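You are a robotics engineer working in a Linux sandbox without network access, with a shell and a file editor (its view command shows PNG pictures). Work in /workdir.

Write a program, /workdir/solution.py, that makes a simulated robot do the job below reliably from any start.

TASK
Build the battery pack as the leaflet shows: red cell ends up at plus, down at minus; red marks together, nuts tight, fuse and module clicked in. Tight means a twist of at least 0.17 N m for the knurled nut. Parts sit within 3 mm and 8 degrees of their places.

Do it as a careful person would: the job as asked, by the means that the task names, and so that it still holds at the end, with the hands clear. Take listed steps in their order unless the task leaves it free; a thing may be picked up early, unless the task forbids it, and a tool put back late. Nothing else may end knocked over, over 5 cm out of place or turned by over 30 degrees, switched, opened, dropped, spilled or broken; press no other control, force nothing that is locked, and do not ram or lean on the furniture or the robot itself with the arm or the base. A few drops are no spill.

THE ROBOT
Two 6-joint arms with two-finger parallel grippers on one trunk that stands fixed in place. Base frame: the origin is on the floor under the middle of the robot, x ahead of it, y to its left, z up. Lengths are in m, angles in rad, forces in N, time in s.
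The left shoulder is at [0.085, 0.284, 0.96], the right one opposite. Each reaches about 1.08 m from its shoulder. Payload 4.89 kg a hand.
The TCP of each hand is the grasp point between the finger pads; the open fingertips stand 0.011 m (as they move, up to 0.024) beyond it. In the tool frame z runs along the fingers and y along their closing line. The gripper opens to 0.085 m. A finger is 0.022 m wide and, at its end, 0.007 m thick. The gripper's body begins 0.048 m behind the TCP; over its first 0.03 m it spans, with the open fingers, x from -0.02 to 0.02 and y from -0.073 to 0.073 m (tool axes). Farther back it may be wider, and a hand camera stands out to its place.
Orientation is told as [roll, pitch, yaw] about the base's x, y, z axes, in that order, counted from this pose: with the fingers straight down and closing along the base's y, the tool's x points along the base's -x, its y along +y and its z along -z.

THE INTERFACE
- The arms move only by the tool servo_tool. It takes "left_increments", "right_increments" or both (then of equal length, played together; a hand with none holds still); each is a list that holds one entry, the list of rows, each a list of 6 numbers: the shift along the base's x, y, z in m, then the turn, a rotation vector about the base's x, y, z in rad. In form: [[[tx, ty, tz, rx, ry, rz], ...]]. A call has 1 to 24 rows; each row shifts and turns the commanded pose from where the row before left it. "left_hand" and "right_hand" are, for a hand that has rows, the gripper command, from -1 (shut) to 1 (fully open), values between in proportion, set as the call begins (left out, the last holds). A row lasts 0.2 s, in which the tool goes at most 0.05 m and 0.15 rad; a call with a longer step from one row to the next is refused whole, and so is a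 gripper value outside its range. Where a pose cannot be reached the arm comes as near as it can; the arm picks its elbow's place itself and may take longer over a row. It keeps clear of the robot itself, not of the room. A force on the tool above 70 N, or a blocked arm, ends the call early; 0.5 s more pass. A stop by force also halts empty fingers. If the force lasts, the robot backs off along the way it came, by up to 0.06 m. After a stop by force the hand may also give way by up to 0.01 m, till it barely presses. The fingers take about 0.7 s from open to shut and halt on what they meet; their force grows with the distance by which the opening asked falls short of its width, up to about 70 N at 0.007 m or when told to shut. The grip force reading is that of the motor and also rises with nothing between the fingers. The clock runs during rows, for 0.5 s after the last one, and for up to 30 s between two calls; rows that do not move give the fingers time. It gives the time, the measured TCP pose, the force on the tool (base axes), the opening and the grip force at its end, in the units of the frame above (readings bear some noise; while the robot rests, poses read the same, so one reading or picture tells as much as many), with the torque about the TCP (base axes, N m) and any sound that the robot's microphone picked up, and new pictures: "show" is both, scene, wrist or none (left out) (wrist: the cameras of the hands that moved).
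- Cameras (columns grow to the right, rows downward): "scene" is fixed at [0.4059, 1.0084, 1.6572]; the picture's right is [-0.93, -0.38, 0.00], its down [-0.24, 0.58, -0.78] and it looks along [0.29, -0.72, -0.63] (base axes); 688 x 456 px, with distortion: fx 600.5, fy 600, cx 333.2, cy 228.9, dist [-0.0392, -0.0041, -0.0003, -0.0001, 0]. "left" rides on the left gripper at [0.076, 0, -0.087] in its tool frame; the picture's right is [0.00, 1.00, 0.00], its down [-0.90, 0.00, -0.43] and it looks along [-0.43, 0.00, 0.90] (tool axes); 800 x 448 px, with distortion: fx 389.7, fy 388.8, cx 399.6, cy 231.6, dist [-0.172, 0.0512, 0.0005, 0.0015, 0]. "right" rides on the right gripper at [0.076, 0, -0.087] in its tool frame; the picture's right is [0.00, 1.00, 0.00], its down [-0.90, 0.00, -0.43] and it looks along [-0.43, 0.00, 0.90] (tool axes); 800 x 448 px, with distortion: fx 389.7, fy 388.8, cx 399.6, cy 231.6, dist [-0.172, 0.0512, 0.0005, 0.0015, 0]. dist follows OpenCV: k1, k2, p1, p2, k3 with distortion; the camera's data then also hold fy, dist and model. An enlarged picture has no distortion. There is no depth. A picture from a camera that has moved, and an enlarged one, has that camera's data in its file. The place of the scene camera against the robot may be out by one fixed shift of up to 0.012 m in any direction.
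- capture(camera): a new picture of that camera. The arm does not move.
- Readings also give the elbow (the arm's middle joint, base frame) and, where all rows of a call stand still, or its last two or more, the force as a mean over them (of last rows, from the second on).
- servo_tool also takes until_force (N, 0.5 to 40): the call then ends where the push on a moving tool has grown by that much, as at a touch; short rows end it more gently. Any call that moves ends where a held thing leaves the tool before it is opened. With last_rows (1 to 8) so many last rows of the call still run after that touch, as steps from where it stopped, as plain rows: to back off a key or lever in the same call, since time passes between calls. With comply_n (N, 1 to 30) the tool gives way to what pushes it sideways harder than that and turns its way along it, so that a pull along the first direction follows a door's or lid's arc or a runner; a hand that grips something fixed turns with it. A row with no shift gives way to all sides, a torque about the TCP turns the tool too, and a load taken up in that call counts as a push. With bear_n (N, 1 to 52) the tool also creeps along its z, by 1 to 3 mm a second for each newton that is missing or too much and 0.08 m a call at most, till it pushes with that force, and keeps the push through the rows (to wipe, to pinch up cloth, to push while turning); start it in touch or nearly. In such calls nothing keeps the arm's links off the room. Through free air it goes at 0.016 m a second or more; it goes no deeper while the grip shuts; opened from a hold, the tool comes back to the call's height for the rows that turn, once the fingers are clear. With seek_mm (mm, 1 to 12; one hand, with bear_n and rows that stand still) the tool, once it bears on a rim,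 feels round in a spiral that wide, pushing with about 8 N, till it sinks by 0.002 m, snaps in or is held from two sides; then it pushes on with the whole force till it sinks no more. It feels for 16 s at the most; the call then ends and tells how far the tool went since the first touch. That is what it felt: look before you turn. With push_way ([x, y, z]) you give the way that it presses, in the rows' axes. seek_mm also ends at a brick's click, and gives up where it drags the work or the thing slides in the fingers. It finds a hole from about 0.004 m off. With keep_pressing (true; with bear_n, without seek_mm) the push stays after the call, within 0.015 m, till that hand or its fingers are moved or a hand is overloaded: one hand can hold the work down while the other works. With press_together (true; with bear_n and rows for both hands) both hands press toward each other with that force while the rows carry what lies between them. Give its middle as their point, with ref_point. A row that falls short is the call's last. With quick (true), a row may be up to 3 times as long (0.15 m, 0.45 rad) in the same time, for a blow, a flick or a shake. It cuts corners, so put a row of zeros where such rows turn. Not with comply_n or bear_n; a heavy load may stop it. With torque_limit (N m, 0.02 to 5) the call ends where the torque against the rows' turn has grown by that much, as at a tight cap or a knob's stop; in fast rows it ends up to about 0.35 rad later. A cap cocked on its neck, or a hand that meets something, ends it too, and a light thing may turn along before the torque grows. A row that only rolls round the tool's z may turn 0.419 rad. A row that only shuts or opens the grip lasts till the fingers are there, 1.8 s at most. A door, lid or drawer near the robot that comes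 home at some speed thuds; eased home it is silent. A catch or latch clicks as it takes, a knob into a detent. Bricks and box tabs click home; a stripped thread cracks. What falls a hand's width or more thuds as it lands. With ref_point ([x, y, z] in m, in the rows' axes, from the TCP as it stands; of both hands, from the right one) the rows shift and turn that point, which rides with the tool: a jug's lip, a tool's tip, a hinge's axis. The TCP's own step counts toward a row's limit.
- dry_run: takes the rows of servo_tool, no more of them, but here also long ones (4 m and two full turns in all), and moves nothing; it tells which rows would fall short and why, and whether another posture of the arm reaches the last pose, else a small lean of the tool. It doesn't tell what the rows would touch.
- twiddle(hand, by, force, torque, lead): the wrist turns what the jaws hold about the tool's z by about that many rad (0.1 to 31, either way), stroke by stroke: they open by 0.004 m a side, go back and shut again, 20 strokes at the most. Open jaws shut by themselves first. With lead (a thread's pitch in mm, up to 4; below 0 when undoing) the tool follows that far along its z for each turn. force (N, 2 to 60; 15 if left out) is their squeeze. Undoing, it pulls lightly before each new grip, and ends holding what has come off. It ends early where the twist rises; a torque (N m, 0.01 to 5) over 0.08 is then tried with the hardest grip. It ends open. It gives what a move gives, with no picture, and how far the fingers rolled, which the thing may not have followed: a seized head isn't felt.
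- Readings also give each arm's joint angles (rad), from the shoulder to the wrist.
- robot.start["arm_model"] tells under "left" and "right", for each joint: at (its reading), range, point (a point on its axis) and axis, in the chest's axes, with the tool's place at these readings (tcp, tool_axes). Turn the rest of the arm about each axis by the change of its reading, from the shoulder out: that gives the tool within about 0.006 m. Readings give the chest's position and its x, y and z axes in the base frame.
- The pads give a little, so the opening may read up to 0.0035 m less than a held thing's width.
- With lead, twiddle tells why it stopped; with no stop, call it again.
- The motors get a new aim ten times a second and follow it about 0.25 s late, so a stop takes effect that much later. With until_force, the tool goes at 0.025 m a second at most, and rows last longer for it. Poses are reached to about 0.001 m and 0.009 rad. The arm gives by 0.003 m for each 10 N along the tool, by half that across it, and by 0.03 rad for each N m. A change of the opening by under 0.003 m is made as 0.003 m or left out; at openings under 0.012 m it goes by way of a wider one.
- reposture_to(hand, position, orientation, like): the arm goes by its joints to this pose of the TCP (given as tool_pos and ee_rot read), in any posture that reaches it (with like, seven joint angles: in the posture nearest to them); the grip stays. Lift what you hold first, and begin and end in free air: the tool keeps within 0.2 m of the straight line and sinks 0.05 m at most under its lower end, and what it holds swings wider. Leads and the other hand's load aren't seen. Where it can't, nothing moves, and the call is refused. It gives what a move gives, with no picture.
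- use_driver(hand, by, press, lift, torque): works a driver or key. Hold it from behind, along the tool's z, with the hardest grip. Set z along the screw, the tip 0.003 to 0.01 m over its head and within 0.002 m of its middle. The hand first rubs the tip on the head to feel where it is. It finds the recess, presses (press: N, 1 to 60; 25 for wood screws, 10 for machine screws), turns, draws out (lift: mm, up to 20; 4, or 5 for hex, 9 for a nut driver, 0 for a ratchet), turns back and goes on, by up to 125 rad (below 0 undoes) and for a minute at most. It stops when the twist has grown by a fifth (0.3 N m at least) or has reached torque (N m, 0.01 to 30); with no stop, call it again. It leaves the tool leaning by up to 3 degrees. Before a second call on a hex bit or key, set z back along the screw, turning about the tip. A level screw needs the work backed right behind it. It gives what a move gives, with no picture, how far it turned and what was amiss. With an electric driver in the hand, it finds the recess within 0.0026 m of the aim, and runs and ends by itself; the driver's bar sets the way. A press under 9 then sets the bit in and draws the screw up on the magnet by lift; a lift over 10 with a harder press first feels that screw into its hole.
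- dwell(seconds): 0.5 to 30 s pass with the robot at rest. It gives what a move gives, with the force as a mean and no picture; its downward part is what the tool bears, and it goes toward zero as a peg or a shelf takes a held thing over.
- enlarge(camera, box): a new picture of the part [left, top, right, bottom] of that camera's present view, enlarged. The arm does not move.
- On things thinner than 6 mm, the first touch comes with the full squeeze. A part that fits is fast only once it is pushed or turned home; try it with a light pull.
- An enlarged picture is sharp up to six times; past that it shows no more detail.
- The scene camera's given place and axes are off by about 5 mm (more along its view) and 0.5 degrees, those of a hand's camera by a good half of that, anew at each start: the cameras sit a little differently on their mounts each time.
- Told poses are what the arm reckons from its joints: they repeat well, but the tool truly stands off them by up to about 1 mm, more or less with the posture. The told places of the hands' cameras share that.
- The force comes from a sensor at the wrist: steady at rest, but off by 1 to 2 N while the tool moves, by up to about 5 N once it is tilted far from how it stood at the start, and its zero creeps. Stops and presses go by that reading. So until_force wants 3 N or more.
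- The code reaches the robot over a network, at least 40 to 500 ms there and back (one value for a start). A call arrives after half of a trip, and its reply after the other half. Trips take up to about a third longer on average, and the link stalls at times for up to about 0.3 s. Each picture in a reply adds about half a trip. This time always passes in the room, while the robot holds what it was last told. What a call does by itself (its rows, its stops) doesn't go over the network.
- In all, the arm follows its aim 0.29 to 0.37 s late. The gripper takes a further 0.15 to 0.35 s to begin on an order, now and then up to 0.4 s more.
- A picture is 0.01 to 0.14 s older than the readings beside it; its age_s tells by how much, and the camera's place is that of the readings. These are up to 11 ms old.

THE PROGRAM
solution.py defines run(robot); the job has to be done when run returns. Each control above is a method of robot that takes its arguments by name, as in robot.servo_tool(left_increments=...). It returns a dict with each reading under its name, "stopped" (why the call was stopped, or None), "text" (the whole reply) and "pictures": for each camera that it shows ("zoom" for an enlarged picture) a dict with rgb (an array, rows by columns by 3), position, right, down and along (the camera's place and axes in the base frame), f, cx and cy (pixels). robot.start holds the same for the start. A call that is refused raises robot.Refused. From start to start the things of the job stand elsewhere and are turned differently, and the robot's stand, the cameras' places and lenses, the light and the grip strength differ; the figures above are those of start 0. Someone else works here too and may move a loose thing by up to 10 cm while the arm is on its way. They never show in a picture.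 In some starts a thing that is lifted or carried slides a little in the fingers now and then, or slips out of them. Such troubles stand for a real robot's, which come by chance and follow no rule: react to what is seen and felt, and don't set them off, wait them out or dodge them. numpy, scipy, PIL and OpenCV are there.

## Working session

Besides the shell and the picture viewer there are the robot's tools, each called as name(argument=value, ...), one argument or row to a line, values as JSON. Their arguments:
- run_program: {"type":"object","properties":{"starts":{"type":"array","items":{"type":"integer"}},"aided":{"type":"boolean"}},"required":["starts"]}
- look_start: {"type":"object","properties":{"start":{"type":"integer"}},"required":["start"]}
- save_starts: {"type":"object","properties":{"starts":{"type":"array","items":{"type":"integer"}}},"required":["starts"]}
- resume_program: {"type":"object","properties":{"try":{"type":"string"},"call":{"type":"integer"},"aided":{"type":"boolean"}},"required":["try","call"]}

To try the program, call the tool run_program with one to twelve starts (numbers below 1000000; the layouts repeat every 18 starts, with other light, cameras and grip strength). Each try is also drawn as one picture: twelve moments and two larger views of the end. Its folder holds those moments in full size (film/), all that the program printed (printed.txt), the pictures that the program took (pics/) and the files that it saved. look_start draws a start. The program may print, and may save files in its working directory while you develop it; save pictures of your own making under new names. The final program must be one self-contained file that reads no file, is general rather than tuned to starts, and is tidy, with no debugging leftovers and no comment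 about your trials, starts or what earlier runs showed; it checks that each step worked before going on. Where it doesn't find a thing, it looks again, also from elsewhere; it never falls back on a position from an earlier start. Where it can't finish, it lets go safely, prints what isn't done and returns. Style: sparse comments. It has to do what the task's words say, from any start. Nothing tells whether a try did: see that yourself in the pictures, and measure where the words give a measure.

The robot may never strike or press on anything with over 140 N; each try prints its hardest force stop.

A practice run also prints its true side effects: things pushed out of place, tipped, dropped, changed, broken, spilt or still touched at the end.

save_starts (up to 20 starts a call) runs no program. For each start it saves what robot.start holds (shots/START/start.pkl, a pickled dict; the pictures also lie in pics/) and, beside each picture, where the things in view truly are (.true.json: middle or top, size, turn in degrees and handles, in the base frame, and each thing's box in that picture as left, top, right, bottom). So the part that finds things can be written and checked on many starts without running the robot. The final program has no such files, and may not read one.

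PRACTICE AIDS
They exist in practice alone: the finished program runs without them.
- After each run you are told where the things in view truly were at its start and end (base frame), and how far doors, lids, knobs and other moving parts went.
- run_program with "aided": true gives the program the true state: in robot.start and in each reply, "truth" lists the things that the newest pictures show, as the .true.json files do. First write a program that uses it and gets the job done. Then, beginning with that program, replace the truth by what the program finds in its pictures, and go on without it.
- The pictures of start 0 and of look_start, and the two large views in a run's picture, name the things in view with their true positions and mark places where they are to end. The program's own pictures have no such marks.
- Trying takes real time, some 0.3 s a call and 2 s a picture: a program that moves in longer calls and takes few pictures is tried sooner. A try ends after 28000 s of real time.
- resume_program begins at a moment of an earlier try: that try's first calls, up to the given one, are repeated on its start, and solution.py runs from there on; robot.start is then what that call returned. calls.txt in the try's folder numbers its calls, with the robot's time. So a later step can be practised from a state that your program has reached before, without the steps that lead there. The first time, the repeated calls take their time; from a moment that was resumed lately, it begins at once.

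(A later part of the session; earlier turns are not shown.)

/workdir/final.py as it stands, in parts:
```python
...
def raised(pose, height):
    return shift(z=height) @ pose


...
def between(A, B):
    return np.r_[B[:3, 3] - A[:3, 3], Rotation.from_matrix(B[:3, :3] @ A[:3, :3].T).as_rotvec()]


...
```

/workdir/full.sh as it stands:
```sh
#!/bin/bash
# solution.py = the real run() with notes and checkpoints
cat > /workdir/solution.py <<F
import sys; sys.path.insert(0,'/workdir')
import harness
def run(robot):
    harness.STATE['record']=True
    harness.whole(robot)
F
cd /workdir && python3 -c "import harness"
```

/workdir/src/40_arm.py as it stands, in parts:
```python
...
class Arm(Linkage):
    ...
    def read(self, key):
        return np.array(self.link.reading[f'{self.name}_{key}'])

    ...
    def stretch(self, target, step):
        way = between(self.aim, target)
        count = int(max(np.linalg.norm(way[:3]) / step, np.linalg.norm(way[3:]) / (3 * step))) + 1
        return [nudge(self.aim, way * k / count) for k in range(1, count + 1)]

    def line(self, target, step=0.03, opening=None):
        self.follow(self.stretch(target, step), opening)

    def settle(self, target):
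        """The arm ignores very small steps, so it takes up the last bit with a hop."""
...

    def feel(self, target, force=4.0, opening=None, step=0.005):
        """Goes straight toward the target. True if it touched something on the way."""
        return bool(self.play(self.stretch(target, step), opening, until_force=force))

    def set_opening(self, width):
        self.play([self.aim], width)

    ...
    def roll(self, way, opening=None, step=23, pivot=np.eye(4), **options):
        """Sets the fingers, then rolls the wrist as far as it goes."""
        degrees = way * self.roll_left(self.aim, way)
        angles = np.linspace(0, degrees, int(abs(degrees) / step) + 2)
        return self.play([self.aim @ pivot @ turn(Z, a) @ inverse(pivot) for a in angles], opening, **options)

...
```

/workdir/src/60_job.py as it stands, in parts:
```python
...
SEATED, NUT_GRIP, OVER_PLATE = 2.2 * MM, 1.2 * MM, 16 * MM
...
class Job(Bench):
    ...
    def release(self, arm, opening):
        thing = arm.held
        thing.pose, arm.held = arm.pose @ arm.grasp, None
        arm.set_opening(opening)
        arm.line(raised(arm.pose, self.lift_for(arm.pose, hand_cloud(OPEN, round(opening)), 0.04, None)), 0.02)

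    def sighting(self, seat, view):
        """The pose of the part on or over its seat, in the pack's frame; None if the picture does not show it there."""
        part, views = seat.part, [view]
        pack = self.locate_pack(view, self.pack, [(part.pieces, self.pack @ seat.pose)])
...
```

```bash
cd /workdir && python3 - <<'E'
def sub(p,old,new):
    s=open(p).read(); assert s.count(old)==1,(p,old,s.count(old)); open(p,'w').write(s.replace(old,new))
J='src/60_job.py'
sub(J,'''        arm.set_opening(opening)
        arm.line(raised(arm.aim, OVER_PLATE))
        arm.roll(-1)
        arm.line(raised(grip, OVER_PLATE))
        arm.settle(raised(grip, OVER_PLATE))
''','''        height = between(grip, arm.aim)[2]
        arm.set_opening(opening)
        arm.line(raised(arm.aim, max(OVER_PLATE - height, 0)))
        arm.roll(-1)
        arm.settle(raised(grip, max(OVER_PLATE, height)))
''')
sub('src/40_arm.py',"def feel(self, target, force=4.0, opening=None, step=0.005):","def feel(self, target, force=4.0, step=0.005):")
sub('src/40_arm.py',"self.stretch(target, step), opening, until_force=force","self.stretch(target, step), until_force=force")
E
grep -n "\.feel(" src/*.py | cut -c1-150; python3 build.py; ./full.sh
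```

```text
src/60_job.py:83:        if arm.feel(raised(tool, -9 * MM * thing.flat)):
src/60_job.py:129:        if b.feel(tool) and distance(b.pose, tool) > 3 * MM:
src/60_job.py:195:        if arm.feel(raised(wide @ home(), low)):
src/60_job.py:208:            arm.feel(raised(arm.aim, depth - between(home, arm.pose)[2] - 3.5 * MM * (not depth)), 10, step=0.004)
src/60_job.py:264:        arm.feel(raised(tool, -3 * MM), 5)
src/60_job.py:273:        arm.feel(raised(arm.aim, -6 * MM), 4, step=0.003)
src/60_job.py:296:        if arm.feel(grip):
src/60_job.py:319:        if arm.feel(raised(arm.pose, 0.025), 5, step=0.002):
src/60_job.py:373:        arm.feel(raised(tool, -3 * MM))
src/60_job.py:390:        touched = arm.feel(raised(start, -5 * MM))
src/60_job.py:396:        arm.mishaps[bearing] += arm.feel(raised(end, height), 6)
src/60_job.py:445:                arm.feel(raised(tool, -0.015))
undefined: set()
never used: set()
2187 lines; longest 155
```

run_program(
  starts=[117,122,110],
)

```text
start 117: the program ran to its end; ended at 1423 s after 688 calls; force stops 0; side effects: none; picture: runs/043_start117/film.png
truly, at the start (base frame, m): battery cell middle [0.65, 0.29, 0.785], turned -115.0 degrees; battery cell middle [0.65, 0.235, 0.785], turned -90.0 degrees; battery cell middle [0.65, 0.18, 0.785], turned -65.0 degrees; battery cell middle [0.618, 0.028, 0.785], turned 158.0 degrees; battery cell middle [0.71, 0.29, 0.785], turned -90.0 degrees; battery cell middle [0.71, 0.235, 0.785], turned -65.0 degrees; battery cell middle [0.71, 0.18, 0.785], turned -115.0 degrees; battery cell middle [0.702, 0.085, 0.785], turned -45.0 degrees; nylon sleeve middle [0.807, 0.277, 0.763], turned 59.0 degrees; side guard middle [0.861, -0.195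, 0.788], turned -90.0 degrees; nylon sleeve middle [0.697, 0.337, 0.763], turned -147.0 degrees; side guard middle [0.861, -0.325, 0.788], turned -90.0 degrees; cell spacer middle [0.785, -0.26, 0.768], turned -90.0 degrees; contact plate middle [0.668, -0.26, 0.768], turned -90.0 degrees; knurled nut middle [0.607, 0.237, 0.756], turned 159.0 degrees; knurled nut middle [0.779, 0.346, 0.756], turned -70.0 degrees
truly, at the end (base frame, m): battery cell middle [0.758, -0.068, 0.789], turned -94.0 degrees; battery cell middle [0.802, -0.069, 0.789], turned 68.0 degrees; nylon sleeve middle [0.78, -0.097, 0.791], turned 58.0 degrees; side guard middle [0.74, -0.029, 0.789], turned -91.0 degrees; nylon sleeve middle [0.781, 0.039, 0.791], turned -147.0 degrees; side guard middle [0.82, -0.03, 0.789], turned 89.0 degrees; cell spacer middle [0.78, -0.029, 0.814], turned -90.0 degrees; contact plate middle [0.779, -0.029, 0.834], turned -90.0 degrees; knurled nut middle [0.78, 0.038, 0.835], turned 71.0 degrees; knurled nut middle [0.78, -0.098, 0.835], turned -171.0 degrees; blade fuse middle [0.78, -0.008, 0.849], turned 91.0 degrees; balance module middle [0.78, -0.048, 0.854], turned 90.0 degrees
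While putting in the contact plate: the right arm was stopped: stopped in row 3 (right hand): the held thing left the tool; the commanded pose is now the measured one.
While putting in the fuse: servo_tool was refused: row 1 steps farther than a row can; nothing moved.
The battery pack is built.

start 122: the program ran to its end; ended at 1620 s after 679 calls; force stops 2, the hardest at 70 N; side effects: none; picture: runs/043_start122/film.png
truly, at the start (base frame, m): battery cell middle [0.71, 0.392, 0.785], turned -85.0 degrees; battery cell middle [0.75, 0.335, 0.785], turned -90.0 degrees; battery cell middle [0.75, 0.28, 0.785], turned -65.0 degrees; battery cell middle [0.715, 0.174, 0.785], turned 4.0 degrees; battery cell middle [0.784, 0.415, 0.785], turned -2.0 degrees; battery cell middle [0.791, 0.371, 0.785], turned -35.0 degrees; battery cell middle [0.787, 0.292, 0.785], turned 88.0 degrees; battery cell middle [0.84, 0.18, 0.785], turned 20.0 degrees; nylon sleeve middle [0.921, 0.356, 0.763], turned 74.0 degrees; side guard middle [0.961, -0.095, 0.788], turned -90.0 degrees; nylon sleeve middle [0.828, 0.42, 0.763], turned 60.0 degrees; side guard middle [0.961, -0.225, 0.788], turned -90.0 degrees; cell spacer middle [0.885, -0.16, 0.768], turned -90.0 degrees; contact plate middle [0.771, -0.139, 0.768], turned -98.0 degrees; knurled nut middle [0.807, 0.253, 0.756], turned -153.0 degrees; knurled nut middle [0.752, 0.17, 0.756], turned -9.0 degrees
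truly, at the end (base frame, m): battery cell middle [0.902, 0.031, 0.789], turned -109.0 degrees; battery cell middle [0.858, 0.031, 0.789], turned -120.0 degrees; battery cell middle [0.859, 0.057, 0.789], turned -154.0 degrees; battery cell middle [0.902, 0.057, 0.789], turned -72.0 degrees; battery cell middle [0.858, 0.083, 0.789], turned 138.0 degrees; battery cell middle [0.902, 0.109, 0.789], turned -125.0 degrees; battery cell middle [0.902, 0.083, 0.789], turned 3.0 degrees; battery cell middle [0.858, 0.109, 0.789], turned -39.0 degrees; nylon sleeve middle [0.88, 0.001, 0.791], turned -14.0 degrees; side guard middle [1.038, -0.016, 0.751], turned -135.0 degrees; nylon sleeve middle [0.88, 0.138, 0.791], turned 31.0 degrees; side guard middle [0.85, -0.247, 0.751], turned -89.0 degrees; cell spacer middle [0.88, 0.07, 0.814], turned -90.0 degrees; contact plate middle [0.771, -0.139, 0.768], turned -98.0 degrees; knurled nut middle [0.807, 0.253, 0.756], turned -153.0 degrees; knurled nut middle [0.752, 0.17, 0.756], turned -9.0 degrees
While putting in the guard at x 40: a pose is out of the right arm's reach.
While putting in the guard at x 40: a pose is out of the right arm's reach.
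While putting in the guard at x 40: the fingers missed the guard.
While putting in the guard at x 40: the fingers missed the guard.
While putting in the guard at x 40: the fingers missed the guard.
While putting in the guard at x 40: the fingers missed the guard.
While putting in the guard at x 40: the fingers missed the guard.
While putting in the guard at x 40: the fingers missed the guard.
While putting in the guard at x 40: the fingers missed the guard.
While putting in the guard at x 40: the fingers missed the guard.
Gave up putting in the guard at x 40.
Not done: guard at x 40; guard at x -40; contact plate; nut at y 68; nut at y -68; fuse; module.

start 110: the program ran to its end; ended at 1330 s after 650 calls; force stops 0; side effects: none; picture: runs/043_start110/film.png
truly, at the start (base frame, m): battery cell middle [0.644, 0.228, 0.785], turned -25.0 degrees; battery cell middle [0.608, 0.167, 0.785], turned 23.0 degrees; battery cell middle [0.636, 0.05, 0.785], turned -148.0 degrees; battery cell middle [0.629, -0.006, 0.785], turned -61.0 degrees; battery cell middle [0.74, 0.184, 0.785], turned -148.0 degrees; battery cell middle [0.71, 0.135, 0.785], turned -65.0 degrees; battery cell middle [0.71, 0.08, 0.785], turned -115.0 degrees; battery cell middle [0.678, 0.025, 0.785], turned -13.0 degrees; nylon sleeve middle [0.809, 0.248, 0.763], turned 133.0 degrees; side guard middle [0.861, -0.295, 0.788], turned -90.0 degrees; nylon sleeve middle [0.615, -0.133, 0.763], turned -169.0 degrees; side guard middle [0.861, -0.425, 0.788], turned -90.0 degrees; cell spacer middle [0.792, -0.345, 0.768], turned 99.0 degrees; contact plate middle [0.654, -0.358, 0.768], turned -77.0 degrees; knurled nut middle [0.823, 0.192, 0.756], turned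 -75.0 degrees; knurled nut middle [0.614, 0.097, 0.756], turned 149.0 degrees
truly, at the end (base frame, m): battery cell middle [0.802, -0.09, 0.789], turned 19.0 degrees; battery cell middle [0.757, -0.168, 0.789], turned 11.0 degrees; battery cell middle [0.758, -0.09, 0.789], turned 150.0 degrees; side guard middle [0.74, -0.129, 0.789], turned 90.0 degrees; nylon sleeve middle [0.779, -0.061, 0.791], turned 177.0 degrees; cell spacer middle [0.779, -0.129, 0.814], turned -90.0 degrees; contact plate middle [0.779, -0.129, 0.834], turned -90.0 degrees; knurled nut middle [0.779, -0.197, 0.835], turned 176.0 degrees; knurled nut middle [0.78, -0.061, 0.835], turned 70.0 degrees; blade fuse middle [0.779, -0.108, 0.849], turned 90.0 degrees; balance module middle [0.78, -0.148, 0.854], turned 90.0 degrees
The battery pack is built.
```

```bash
cd /workdir && ls && wc -l src/*.py && cat runs/043_start122/notes.txt | cut -c1-260 | sed -n 1,400p | grep -n -i -E "guard|reach|aside" | head -120
```

```text
__pycache__
bp.py
build.py
corr1.pkl
data
dev.py
dev.sh
final.py
fits
full.sh
harness.py
kin.py
lab.py
lg.sh
m1.py
m2.py
m3.py
mkdata.py
mont.py
pics
rect.py
runs
sf.py
shots
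solution.py
src
src_bak_024
src_bak_030
src_bak_042
start0
t1.py
t10.py
t11.py
t12.py
t13.py
t14.py
t15.py
t16.py
t17.py
t18.py
t19.py
t2.py
t20.py
t21.py
t22.py
t23.py
t24.py
t25.py
t26.py
t27.py
t28.py
t29.py
t3.py
t30.py
t31.py
t32.py
t33.py
t34.py
t35.py
t36.py
t37.py
t38.py
t39.py
t4.py
t40.py
t41.py
t42.py
t43.py
t44.py
t45.py
t46.py
t47.py
t48.py
t49.py
t5.py
t50.py
t51.py
t52.py
t53.py
t54.py
t55.py
t56.py
t6.py
t7.py
t8.py
t9.py
tsurvey.py
   134 src/10_geometry.py
   173 src/20_parts.py
    90 src/25_holds.py
   180 src/30_vision.py
   377 src/35_find.py
   112 src/38_reach.py
   189 src/40_arm.py
   195 src/45_plan.py
   237 src/50_bench.py
   534 src/60_job.py
  2221 total
8:[52 109s] survey ((plate 0.7711,-0.1408,0.7586/1/-8) (spacer 0.8850,-0.1617,0.7583/1/-180) (guard 0.9625,-0.0968,0.7846/1/-180) (guard 0.9604,-0.2271,0.7882/1/-179) (cell 0.7911,0.3700,0.7849/0/0) (cell 0.7151,0.1727,0.7848/0/-0) (cell 0.8402,0.1784,0.7845/0/0
157:[324 697s] plan guard at x 40 0.9604,-0.2271,0.7882/1/-179 5.20 ((right 45 17 0.00) (right 45 9 12.60)) False
158:[326 703s] confirm guard 0.87 [ 2.1  0.5 -0.  -4.7 16.1 -3. ]
160:[330 711s] TROUBLE putting in the guard at x 40 a pose is out of the right arm's reach
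175:[365 780s] survey ((plate 0.7709,-0.1407,0.7579/0/-8) (guard 0.9618,-0.0970,0.7855/0/0) (guard 0.8443,-0.2520,0.7504/89/178) (fuse 0.7018,0.3116,0.7552/90/12) (module 0.7204,-0.0078,0.7560/90/153) (nut 0.7518,0.1684,0.7557/1/0) (nut 0.8073,0.2515,0.7559/1/-0))
176:[365 780s] plan guard at x 40 0.9618,-0.0970,0.7855/0/0 5.84 ((right 45 17 0.00) (right 45 9 12.60)) False
177:[367 808s] confirm guard 1.00 [-0.1  0.1  0.1  3.8 14.9  1.1]
179:[371 816s] TROUBLE putting in the guard at x 40 a pose is out of the right arm's reach
194:[405 891s] survey ((plate 0.7710,-0.1406,0.7579/0/-8) (guard 1.0389,-0.0164,0.7517/88/135) (guard 0.8437,-0.2522,0.7526/93/-1) (fuse 0.7018,0.3121,0.7553/90/12) (module 0.7208,-0.0072,0.7554/91/154) (nut 0.7520,0.1687,0.7558/1/-0) (nut 0.8076,0.2517,0.7557/2/0
195:[405 891s] plan guard at x 40 0.8437,-0.2522,0.7561/93/-1 6.17 ((right 0 84 0.00) (left 30 9 13.40)) False
196:[407 917s] confirm guard 0.52 [ 0.   1.1 -0.   5.  -2.1 11.3]
200:[411 925s] TROUBLE putting in the guard at x 40 the fingers missed the guard
215:[443 990s] survey ((plate 0.7710,-0.1407,0.7585/1/-8) (guard 1.0380,-0.0167,0.7521/93/-45) (guard 0.8410,-0.2511,0.7514/90/179) (fuse 0.7023,0.3119,0.7550/90/12) (module 0.7208,-0.0074,0.7557/90/154) (nut 0.7518,0.1687,0.7557/1/-0) (nut 0.8078,0.2514,0.7553/1/
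216:[443 990s] plan guard at x 40 0.8410,-0.2511,0.7524/90/179 6.17 ((right 0 84 0.00) (left 30 9 13.40)) False
217:[445 1015s] confirm guard 0.79 [  1.   -0.1  -0.1 -22.    6.8   1.1]
221:[449 1024s] TROUBLE putting in the guard at x 40 the fingers missed the guard
236:[481 1086s] survey ((plate 0.7709,-0.1408,0.7576/0/-8) (guard 0.8414,-0.2513,0.7506/90/-1) (guard 1.0382,-0.0166,0.7522/93/-46) (fuse 0.7025,0.3119,0.7549/90/11) (module 0.7203,-0.0079,0.7558/90/153) (nut 0.7516,0.1684,0.7555/1/0) (nut 0.8074,0.2515,0.7557/1/-
237:[481 1086s] plan guard at x 40 0.8414,-0.2513,0.7524/90/-1 6.18 ((right 0 84 0.00) (left 30 9 13.40)) False
238:[483 1118s] confirm guard 0.75 [  0.6   0.4  -0.1 -22.    3.8  -2.5]
240:[486 1125s] TROUBLE putting in the guard at x 40 the fingers missed the guard
255:[518 1185s] survey ((plate 0.7711,-0.1406,0.7579/0/-8) (guard 1.0390,-0.0163,0.7515/88/135) (guard 0.8426,-0.2501,0.7516/93/-1) (fuse 0.7018,0.3120,0.7552/90/12) (module 0.7207,-0.0073,0.7553/91/153) (nut 0.7522,0.1688,0.7555/2/-0) (nut 0.8074,0.2516,0.7555/1/
256:[518 1185s] plan guard at x 40 0.8426,-0.2501,0.7535/93/-1 6.18 ((right 0 84 0.00) (left 30 9 13.40)) False
257:[520 1210s] confirm guard 0.66 [ 0.3 -0.7 -0.1 -7.6  2.7 19.2]
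261:[524 1219s] TROUBLE putting in the guard at x 40 the fingers missed the guard
276:[556 1284s] survey ((plate 0.7711,-0.1408,0.7580/1/-8) (guard 1.0384,-0.0172,0.7520/90/135) (guard 0.8430,-0.2499,0.7514/89/-180) (fuse 0.7023,0.3119,0.7551/90/11) (module 0.7205,-0.0077,0.7558/90/153) (nut 0.7517,0.1686,0.7556/1/-0) (nut 0.8076,0.2514,0.7555/
277:[556 1284s] plan guard at x 40 0.8430,-0.2499,0.7522/89/-180 6.32 ((right 0 84 0.00) (left 45 9 13.40)) False
278:[558 1312s] confirm guard 0.82 [ -0.1   0.1  -0.    4.8  -3.8 -11.4]
282:[562 1321s] TROUBLE putting in the guard at x 40 the fingers missed the guard
297:[594 1384s] survey ((plate 0.7709,-0.1406,0.7583/0/-8) (guard 1.0389,-0.0166,0.7513/88/135) (guard 0.8467,-0.2494,0.7510/89/-179) (fuse 0.7020,0.3120,0.7547/90/11) (module 0.7206,-0.0077,0.7560/90/153) (nut 0.7518,0.1685,0.7557/1/0) (nut 0.8074,0.2516,0.7558/1
298:[594 1384s] plan guard at x 40 0.8467,-0.2494,0.7522/89/-179 6.33 ((right 0 84 0.00) (left 45 9 13.40)) False
299:[596 1413s] confirm guard 0.73 [ 0.1  0.6 -0.1  7.8 -2.  -1.1]
303:[600 1421s] TROUBLE putting in the guard at x 40 the fingers missed the guard
318:[632 1482s] survey ((plate 0.7710,-0.1405,0.7578/0/-8) (guard 0.8467,-0.2495,0.7512/89/-179) (guard 1.0387,-0.0164,0.7516/88/135) (fuse 0.7018,0.3120,0.7550/90/12) (module 0.7207,-0.0074,0.7554/90/154) (nut 0.7519,0.1686,0.7555/2/0) (nut 0.8076,0.2514,0.7554/1
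319:[632 1482s] plan guard at x 40 0.8467,-0.2495,0.7526/89/-179 7.67 ((right 0 84 0.00) (left 30 9 13.40)) False
320:[634 1507s] confirm guard 0.72 [-0.1  0.7 -0.   3.4 -1.4  0.6]
324:[638 1515s] TROUBLE putting in the guard at x 40 the fingers missed the guard
339:[670 1576s] survey ((plate 0.7711,-0.1408,0.7579/1/-8) (guard 0.8485,-0.2490,0.7514/89/-178) (guard 1.0382,-0.0175,0.7522/90/135) (fuse 0.7024,0.3119,0.7550/90/11) (module 0.7206,-0.0074,0.7560/90/154) (nut 0.7518,0.1686,0.7554/0/-0) (nut 0.8076,0.2514,0.7555/
340:[670 1576s] plan guard at x 40 0.8485,-0.2490,0.7522/89/-178 7.69 ((right 0 84 0.00) (left 30 9 13.40)) False
341:[672 1603s] confirm guard 0.75 [-0.1  0.5 -0.   2.  -3.2 -8.4]
345:[676 1613s] TROUBLE putting in the guard at x 40 the fingers missed the guard
```

```bash
cd /workdir && sed -n 150,222p runs/043_start122/notes.txt | cut -c1-240; cat src/40_arm.py
```

```text
[320 688s]   regard 0.73 [-0.4  0.4 -0.1 -1.  -1.9  0.8]
[320 688s] pack 0.81 [ 0.3 -1.1 -0.1  0.  -0.   0.1]
[320 688s] aligned [-0.  -0.2 -0.3  2.7  2.4  0.1]
[321 694s] sunk 11.60 [-0.7  0.1 12.2 -2.7 -2.4 -0.1] [ 0.8 -1.6  0.8] [1.1 0.9 1.1]
[324 697s] pack 0.62 [ 0.3 -1.6 -0.   0.  -0.  -0.4]
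[324 697s] seated 0.73 [-0.2  0.   0.4  3.9 -4.1  2.7]
[324 697s] CHECKPOINT spacer
[324 697s] plan guard at x 40 0.9604,-0.2271,0.7882/1/-179 5.20 ((right 45 17 0.00) (right 45 9 12.60)) False
[326 703s] confirm guard 0.87 [ 2.1  0.5 -0.  -4.7 16.1 -3. ]
[329 710s] closed 3.00 66.7 [-3.5 -1.9  3. ]
[330 711s] TROUBLE putting in the guard at x 40 a pose is out of the right arm's reach
[337 725s] board [ 0.  -0.4  0.   0.   0.   4.2]
[337 725s] pack 0.63 [ 0.  -0.4  0.  -0.1 -0.1  1.6]
[337 725s] seated 0.00 [ 0.   0.  26.4  0.   0.   0. ]
[339 730s] board [ 0.1 -0.1  0.   0.   0.   5.1]
[339 730s] pack 0.63 [ 0.1 -0.1 -0.1 -0.1 -0.1  2.5]
[339 730s] seated 0.00 [ 0.  0. 20.  0.  0.  0.]
[341 739s] board [ 0.1 -0.9  0.   0.   0.   5.1]
[341 739s] pack 0.63 [ 0.1 -0.9  0.1  0.1  0.   1.9]
[341 739s] seated 0.00 [ 0.   0.  -1.2 -0.   1.7 -0.3]
[343 746s] board [-0.2 -0.5  0.   0.   0.   3.4]
[343 746s] pack 0.62 [-0.2 -0.5  0.   0.  -0.1  1.5]
[343 746s] seated 0.00 [ 0.   0.  11.6  0.   0.   0. ]
[365 780s] spot nut 0.72 0.7518,0.1684,0.7557/1/0
[365 780s] spot nut 0.73 0.8073,0.2515,0.7559/1/-0
[365 780s] survey ((plate 0.7709,-0.1407,0.7579/0/-8) (guard 0.9618,-0.0970,0.7855/0/0) (guard 0.8443,-0.2520,0.7504/89/178) (fuse 0.7018,0.3116,0.7552/90/12) (module 0.7204,-0.0078,0.7560/90/153) (nut 0.7518,0.1684,0.7557/1/0) (nut 0.8073,
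[365 780s] plan guard at x 40 0.9618,-0.0970,0.7855/0/0 5.84 ((right 45 17 0.00) (right 45 9 12.60)) False
[367 808s] confirm guard 1.00 [-0.1  0.1  0.1  3.8 14.9  1.1]
[370 815s] closed 3.00 66.5 [-3.4 -2.3  3. ]
[371 816s] TROUBLE putting in the guard at x 40 a pose is out of the right arm's reach
[378 835s] board [-0.1 -0.   0.   0.   0.   4.1]
[378 835s] pack 0.65 [-0.2 -0.1  0.1 -0.1 -0.1  1.8]
[378 835s] seated 0.00 [ 0.   0.  19.2  0.   0.   0. ]
[380 842s] board [ 0.  -0.1  0.   0.   0.   4.8]
[380 842s] pack 0.63 [ 0.  -0.2 -0.1 -0.1 -0.1  2.6]
[380 842s] seated 0.00 [-0.   0.   7.7  0.9 -0.3 -0.1]
[382 852s] board [-0.1 -0.5  0.   0.   0.   4.7]
[382 852s] pack 0.64 [-0.1 -0.6  0.2  0.1 -0.   2. ]
[382 852s] seated 0.00 [ 0.   0.  -1.2 -0.   3.1  0. ]
[384 860s] board [-0.1 -0.3  0.   0.   0.   2.9]
[384 860s] pack 0.62 [-0.1 -0.3 -0.   0.  -0.1  1.3]
[384 860s] seated 0.00 [ 0.   0.  10.4  0.   0.   0. ]
[405 891s] spot nut 0.74 0.7520,0.1687,0.7558/1/-0
[405 891s] spot nut 0.71 0.8076,0.2517,0.7557/2/0
[405 891s] survey ((plate 0.7710,-0.1406,0.7579/0/-8) (guard 1.0389,-0.0164,0.7517/88/135) (guard 0.8437,-0.2522,0.7526/93/-1) (fuse 0.7018,0.3121,0.7553/90/12) (module 0.7208,-0.0072,0.7554/91/154) (nut 0.7520,0.1687,0.7558/1/-0) (nut 0.80
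[405 891s] plan guard at x 40 0.8437,-0.2522,0.7561/93/-1 6.17 ((right 0 84 0.00) (left 30 9 13.40)) False
[407 917s] confirm guard 0.52 [ 0.   1.1 -0.   5.  -2.1 11.3]
[409 922s] touched [ 0.3  0.  -6.7 -4.   0.  -2.4] [-0.8 -1.2  1.7]
[410 924s] eased [ 0.3 -0.2 -5.6 -4.   0.  -2.4] [-0.4 -1.2  0.2]
[411 925s] closed 61.20 1.7 [ 0.7 -0.1  6. ]
[411 925s] TROUBLE putting in the guard at x 40 the fingers missed the guard
[415 933s] board [-0.2 -0.2  0.   0.   0.   4. ]
[415 933s] pack 0.65 [-0.2 -0.3  0.  -0.1 -0.1  2. ]
[415 933s] seated 0.02 [ 0.   0.  11.  -1.   0.  -0.1]
[417 940s] board [-0.  -0.1  0.   0.   0.   5. ]
[417 940s] pack 0.64 [-0.  -0.2 -0.1 -0.1 -0.1  2.6]
[417 940s] seated 0.00 [-0.   0.   2.4  1.1 -0.  -0. ]
[419 950s] board [-0.1 -0.7  0.   0.   0.   4.2]
[419 950s] pack 0.63 [-0.1 -0.8  0.2  0.1 -0.   1.5]
[419 950s] seated 0.00 [ 0.   0.  -1.2 -0.   0.5  0.2]
[421 958s] board [-0.3 -0.3  0.   0.   0.   3.3]
[421 958s] pack 0.63 [-0.3 -0.3 -0.1  0.  -0.1  1.5]
[421 958s] seated 0.00 [0.  0.  7.2 0.  0.  0. ]
[443 990s] spot nut 0.67 0.7518,0.1687,0.7557/1/-0
[443 990s] spot nut 0.71 0.8078,0.2514,0.7553/1/-0
[443 990s] survey ((plate 0.7710,-0.1407,0.7585/1/-8) (guard 1.0380,-0.0167,0.7521/93/-45) (guard 0.8410,-0.2511,0.7514/90/179) (fuse 0.7023,0.3119,0.7550/90/12) (module 0.7208,-0.0074,0.7557/90/154) (nut 0.7518,0.1687,0.7557/1/-0) (nut 0.8
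[443 990s] plan guard at x 40 0.8410,-0.2511,0.7524/90/179 6.17 ((right 0 84 0.00) (left 30 9 13.40)) False
[445 1015s] confirm guard 0.79 [  1.   -0.1  -0.1 -22.    6.8   1.1]
[447 1020s] touched [ 0.2 -0.1 -5.4  0.   0.  -2.3] [-0.7 -0.8  3.5]
[448 1021s] eased [ 0.1 -0.1 -5.3  0.   0.  -2.3] [ 0.2 -0.8  0.3]
[449 1024s] closed 61.20 6.3 [-0.6 -2.4 16.7]
[449 1024s] TROUBLE putting in the guard at x 40 the fingers missed the guard
[453 1032s] board [-0.4 -0.2  0.   0.   0.   4.8]


# ---------------------------------------------------------------- the arms

class Trouble(Exception):
    pass


class Link:
    """The robot and its newest readings."""

    def __init__(self, robot):
        self.robot, self.reading = robot, dict(robot.start)

    def call(self, control, **arguments):
        try:
            reply = getattr(self.robot, control)(**arguments)
        except self.robot.Refused as refusal:
            raise Trouble(f'{control} was refused: {refusal}')
        self.reading.update(reply)
        return reply


class Arm(Linkage):
    def __init__(self, link, name):
        super().__init__(name)
        self.link = link
        self.correction = np.eye(4)
        self.lens = View(link.reading['pictures'][name])
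        self.mount = inverse(self.pose) @ self.lens.told
        self.aim = self.pose
        self.held = self.hold = self.grasp = None
        self.mishaps = Counter()

    def read(self, key):
        return np.array(self.link.reading[f'{self.name}_{key}'])

    @property
    def pose(self):
        pose = shift(*self.read('tool_pos') + self.bias)
        pose[:3, :3] = Rotation.from_euler('xyz', self.read('ee_rot')).as_matrix()
        return pose @ turn(Y, 180)

    @property
    def joints(self):
        return np.delete(self.read('joint angles'), 2)

    @property
    def opening(self):
        return float(self.read('gripper_width')) / MM

    def play(self, poses, opening=None, **options):
        """Steers the commanded pose through these poses. Gives the reason if that was stopped."""
        if opening is not None:
            options[f'{self.name}_hand'] = float(np.clip(opening / 42.5 - 1, -1, 1))
        for first in range(0, len(poses), 24):
            stretch = [self.aim, *poses[first:first + 24]]
            rows = [between(a, b).round(6).tolist() for a, b in zip(stretch, stretch[1:])]
            stopped = self.link.call('servo_tool', **{f'{self.name}_increments': [rows]}, **options)['stopped']
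            # Readings scatter round the commanded pose, so they only nudge its estimate.
            miss = between(stretch[-1], self.pose)
            self.aim = self.pose if stopped or np.linalg.norm(miss[:3]) > 1.5 * MM else nudge(stretch[-1], 0.3 * miss)
            if stopped:
                return stopped

    def follow(self, poses, opening=None):
        stopped = self.play([*poses, poses[-1]], opening)
        if stopped:
            raise Trouble(f'the {self.name} arm was stopped: {stopped}')
        if distance(self.pose, poses[-1]) > 0.01:
            note('short', show(poses[0]), show(poses[-1]), show(self.pose), len(poses), self.joints, self.solve(poses[-1]), self.link.reading['text'][:600])
            raise Trouble(f'the {self.name} arm fell short')

    def stretch(self, target, step):
        way = between(self.aim, target)
        count = int(max(np.linalg.norm(way[:3]) / step, np.linalg.norm(way[3:]) / (3 * step))) + 1
        return [nudge(self.aim, way * k / count) for k in range(1, count + 1)]

    def line(self, target, step=0.03, opening=None):
        self.follow(self.stretch(target, step), opening)

    def settle(self, target):
        """The arm ignores very small steps, so it takes up the last bit with a hop."""
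        for _ in range(3):
            miss = between(self.pose, target)
            if np.linalg.norm(miss[:2]) < 0.3 * MM and np.linalg.norm(miss[3:]) < 0.006:
                break
            self.aim = self.pose
            self.follow([raised(target, 3 * MM), target])

    def feel(self, target, force=4.0, step=0.005):
        """Goes straight toward the target. True if it touched something on the way."""
        return bool(self.play(self.stretch(target, step), until_force=force))

    def set_opening(self, width):
        self.play([self.aim], width)

    def bear(self, force, rows, **options):
        reply = self.link.call('servo_tool', **{f'{self.name}_increments': [[[0.0] * 6] * rows]}, bear_n=force, push_way=[0, 0, -1], **options)
        note('  bear', force, between(self.aim, self.pose) / MM, self.read('force'), reply.get('heard'), str(reply['stopped'])[30:90])
        self.aim = self.pose
        return reply.get('heard')

    def push(self, force, rows=2, **options):
        """Bears down with this force and eases off again. Gives the lowest pose and what was heard."""
        heard, loaded = self.bear(force, rows, **options), self.pose
        for _ in range(3):
            if self.read('force')[2] < 8:
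                break
            self.bear(4, rows, comply_n=2)
        return min(loaded, self.pose, key=lambda pose: pose[2, 3]), heard

    def roll_left(self, pose, way):
        """How many degrees the wrist can still roll from this pose, about the tool's z (way 1) or against it (way -1)."""
        return np.degrees(ROLL_END + way * self.side * self.solve(pose)[0][5])

    def roll(self, way, opening=None, step=23, pivot=np.eye(4), **options):
        """Sets the fingers, then rolls the wrist as far as it goes."""
        degrees = way * self.roll_left(self.aim, way)
        angles = np.linspace(0, degrees, int(abs(degrees) / step) + 2)
        return self.play([self.aim @ pivot @ turn(Z, a) @ inverse(pivot) for a in angles], opening, **options)

    def sweep(self, start, end):
        """Joint angles from start to end, close enough for one row each."""
        count = 1
        while True:
            joints = np.linspace(start, end, count + 1)
            poses = self.chain(joints)[0]
            steps = np.array([between(a, b) for a, b in zip(poses, poses[1:])])
            excess = max(np.linalg.norm(steps[:, :3], axis=1).max() / 0.046, np.linalg.norm(steps[:, 3:], axis=1).max() / 0.138)
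            if excess <= 1:
                return joints[1:]
            count = max(count + 1, int(count * excess))

    def cloud(self):
        opening = max(round(self.opening), 0)
        if self.held is None:
            return hand_cloud(OPEN, min(opening, OPEN))[::3]
        return np.vstack([hand_cloud(opening, opening)[::3], apply(self.grasp, self.held.part.cloud)])

    def route(self, target, terrain, other, berth=0.015):
        """Poses that lead to the target over everything on the bench and clear of the other arm, if there are any."""
        goal, strain = self.solve(target)
        if not np.isfinite(strain):
            raise Trouble(f'a pose is out of the {self.name} arm\'s reach')
        own = self.cloud()
        theirs = cKDTree(np.vstack([apply(other.pose, other.cloud()), skin(other.chain(other.joints)[1])]))

        def room(joints):
            pose, balls = self.chain(joints)
            points = np.vstack([apply(pose, own), skin(balls)])
            return min(-terrain.rise(points, WIDE), theirs.query(points[::4], distance_upper_bound=berth + 0.02)[0].min() - berth)

        needed = min(0.008, room(self.joints) - 0.002, max(room(goal) - 0.002, 0))
        for height, back in ((0, 0), (0.03, 0), (0.06, 0), (0.1, 0), (0.15, 0), (0.06, 0.12), (0.15, 0.2)):
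            aside = shift(-back, self.side * back, height)
            stops = [self.solve(self.within_reach(aside @ pose))[0] for pose in (self.pose, target) if height]
            stops = [self.joints, *stops, goal]
            path = np.vstack([self.sweep(a, b) for a, b in zip(stops, stops[1:])])
            halves = (path + np.vstack([stops[0], path[:-1]])) / 2
            if all(room(joints) >= needed for joints in np.vstack([path, halves])):
                return self.chain(path)[0]

    def travel(self, poses):
        if poses is None:
            raise Trouble(f'there is no free way for the {self.name} arm')
        self.follow(poses, OPEN if self.held is None else None)

    def facing(self, point, yaw, lean, reach):
        """The tool's pose from which its camera looks at a point from this far."""
        tool = pointing(point, yaw, lean)
        camera = tool @ self.mount
        return shift(*point - camera[:3, 3] - reach * camera[:3, 2]) @ tool

    def view(self, picture):
        picture = dict(picture, position=np.array(picture['position']) + self.bias)
        return View(picture, self.correction, [(finger_pieces(self.opening * MM), self.pose)])

    def look(self):
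        return self.view(self.link.call('capture', camera=self.name)['pictures'][self.name])

    def look_at(self, points):
        """An enlarged picture that takes in these points."""
        pixels = np.clip(self.lens.project(points, self.pose @ self.mount @ self.correction), 0, self.lens.size)
        low, high = pixels.min(0), pixels.max(0)
        half = self.lens.size / 2 * np.clip(((high - low + 30) / self.lens.size).max(), 1 / 6, 1)
        middle = np.clip((low + high) / 2, half, self.lens.size - half)
        area = np.r_[middle - half, middle + half].astype(int).tolist()
        return self.view(self.link.call('enlarge', camera=self.name, box=area)['pictures']['zoom'])
```

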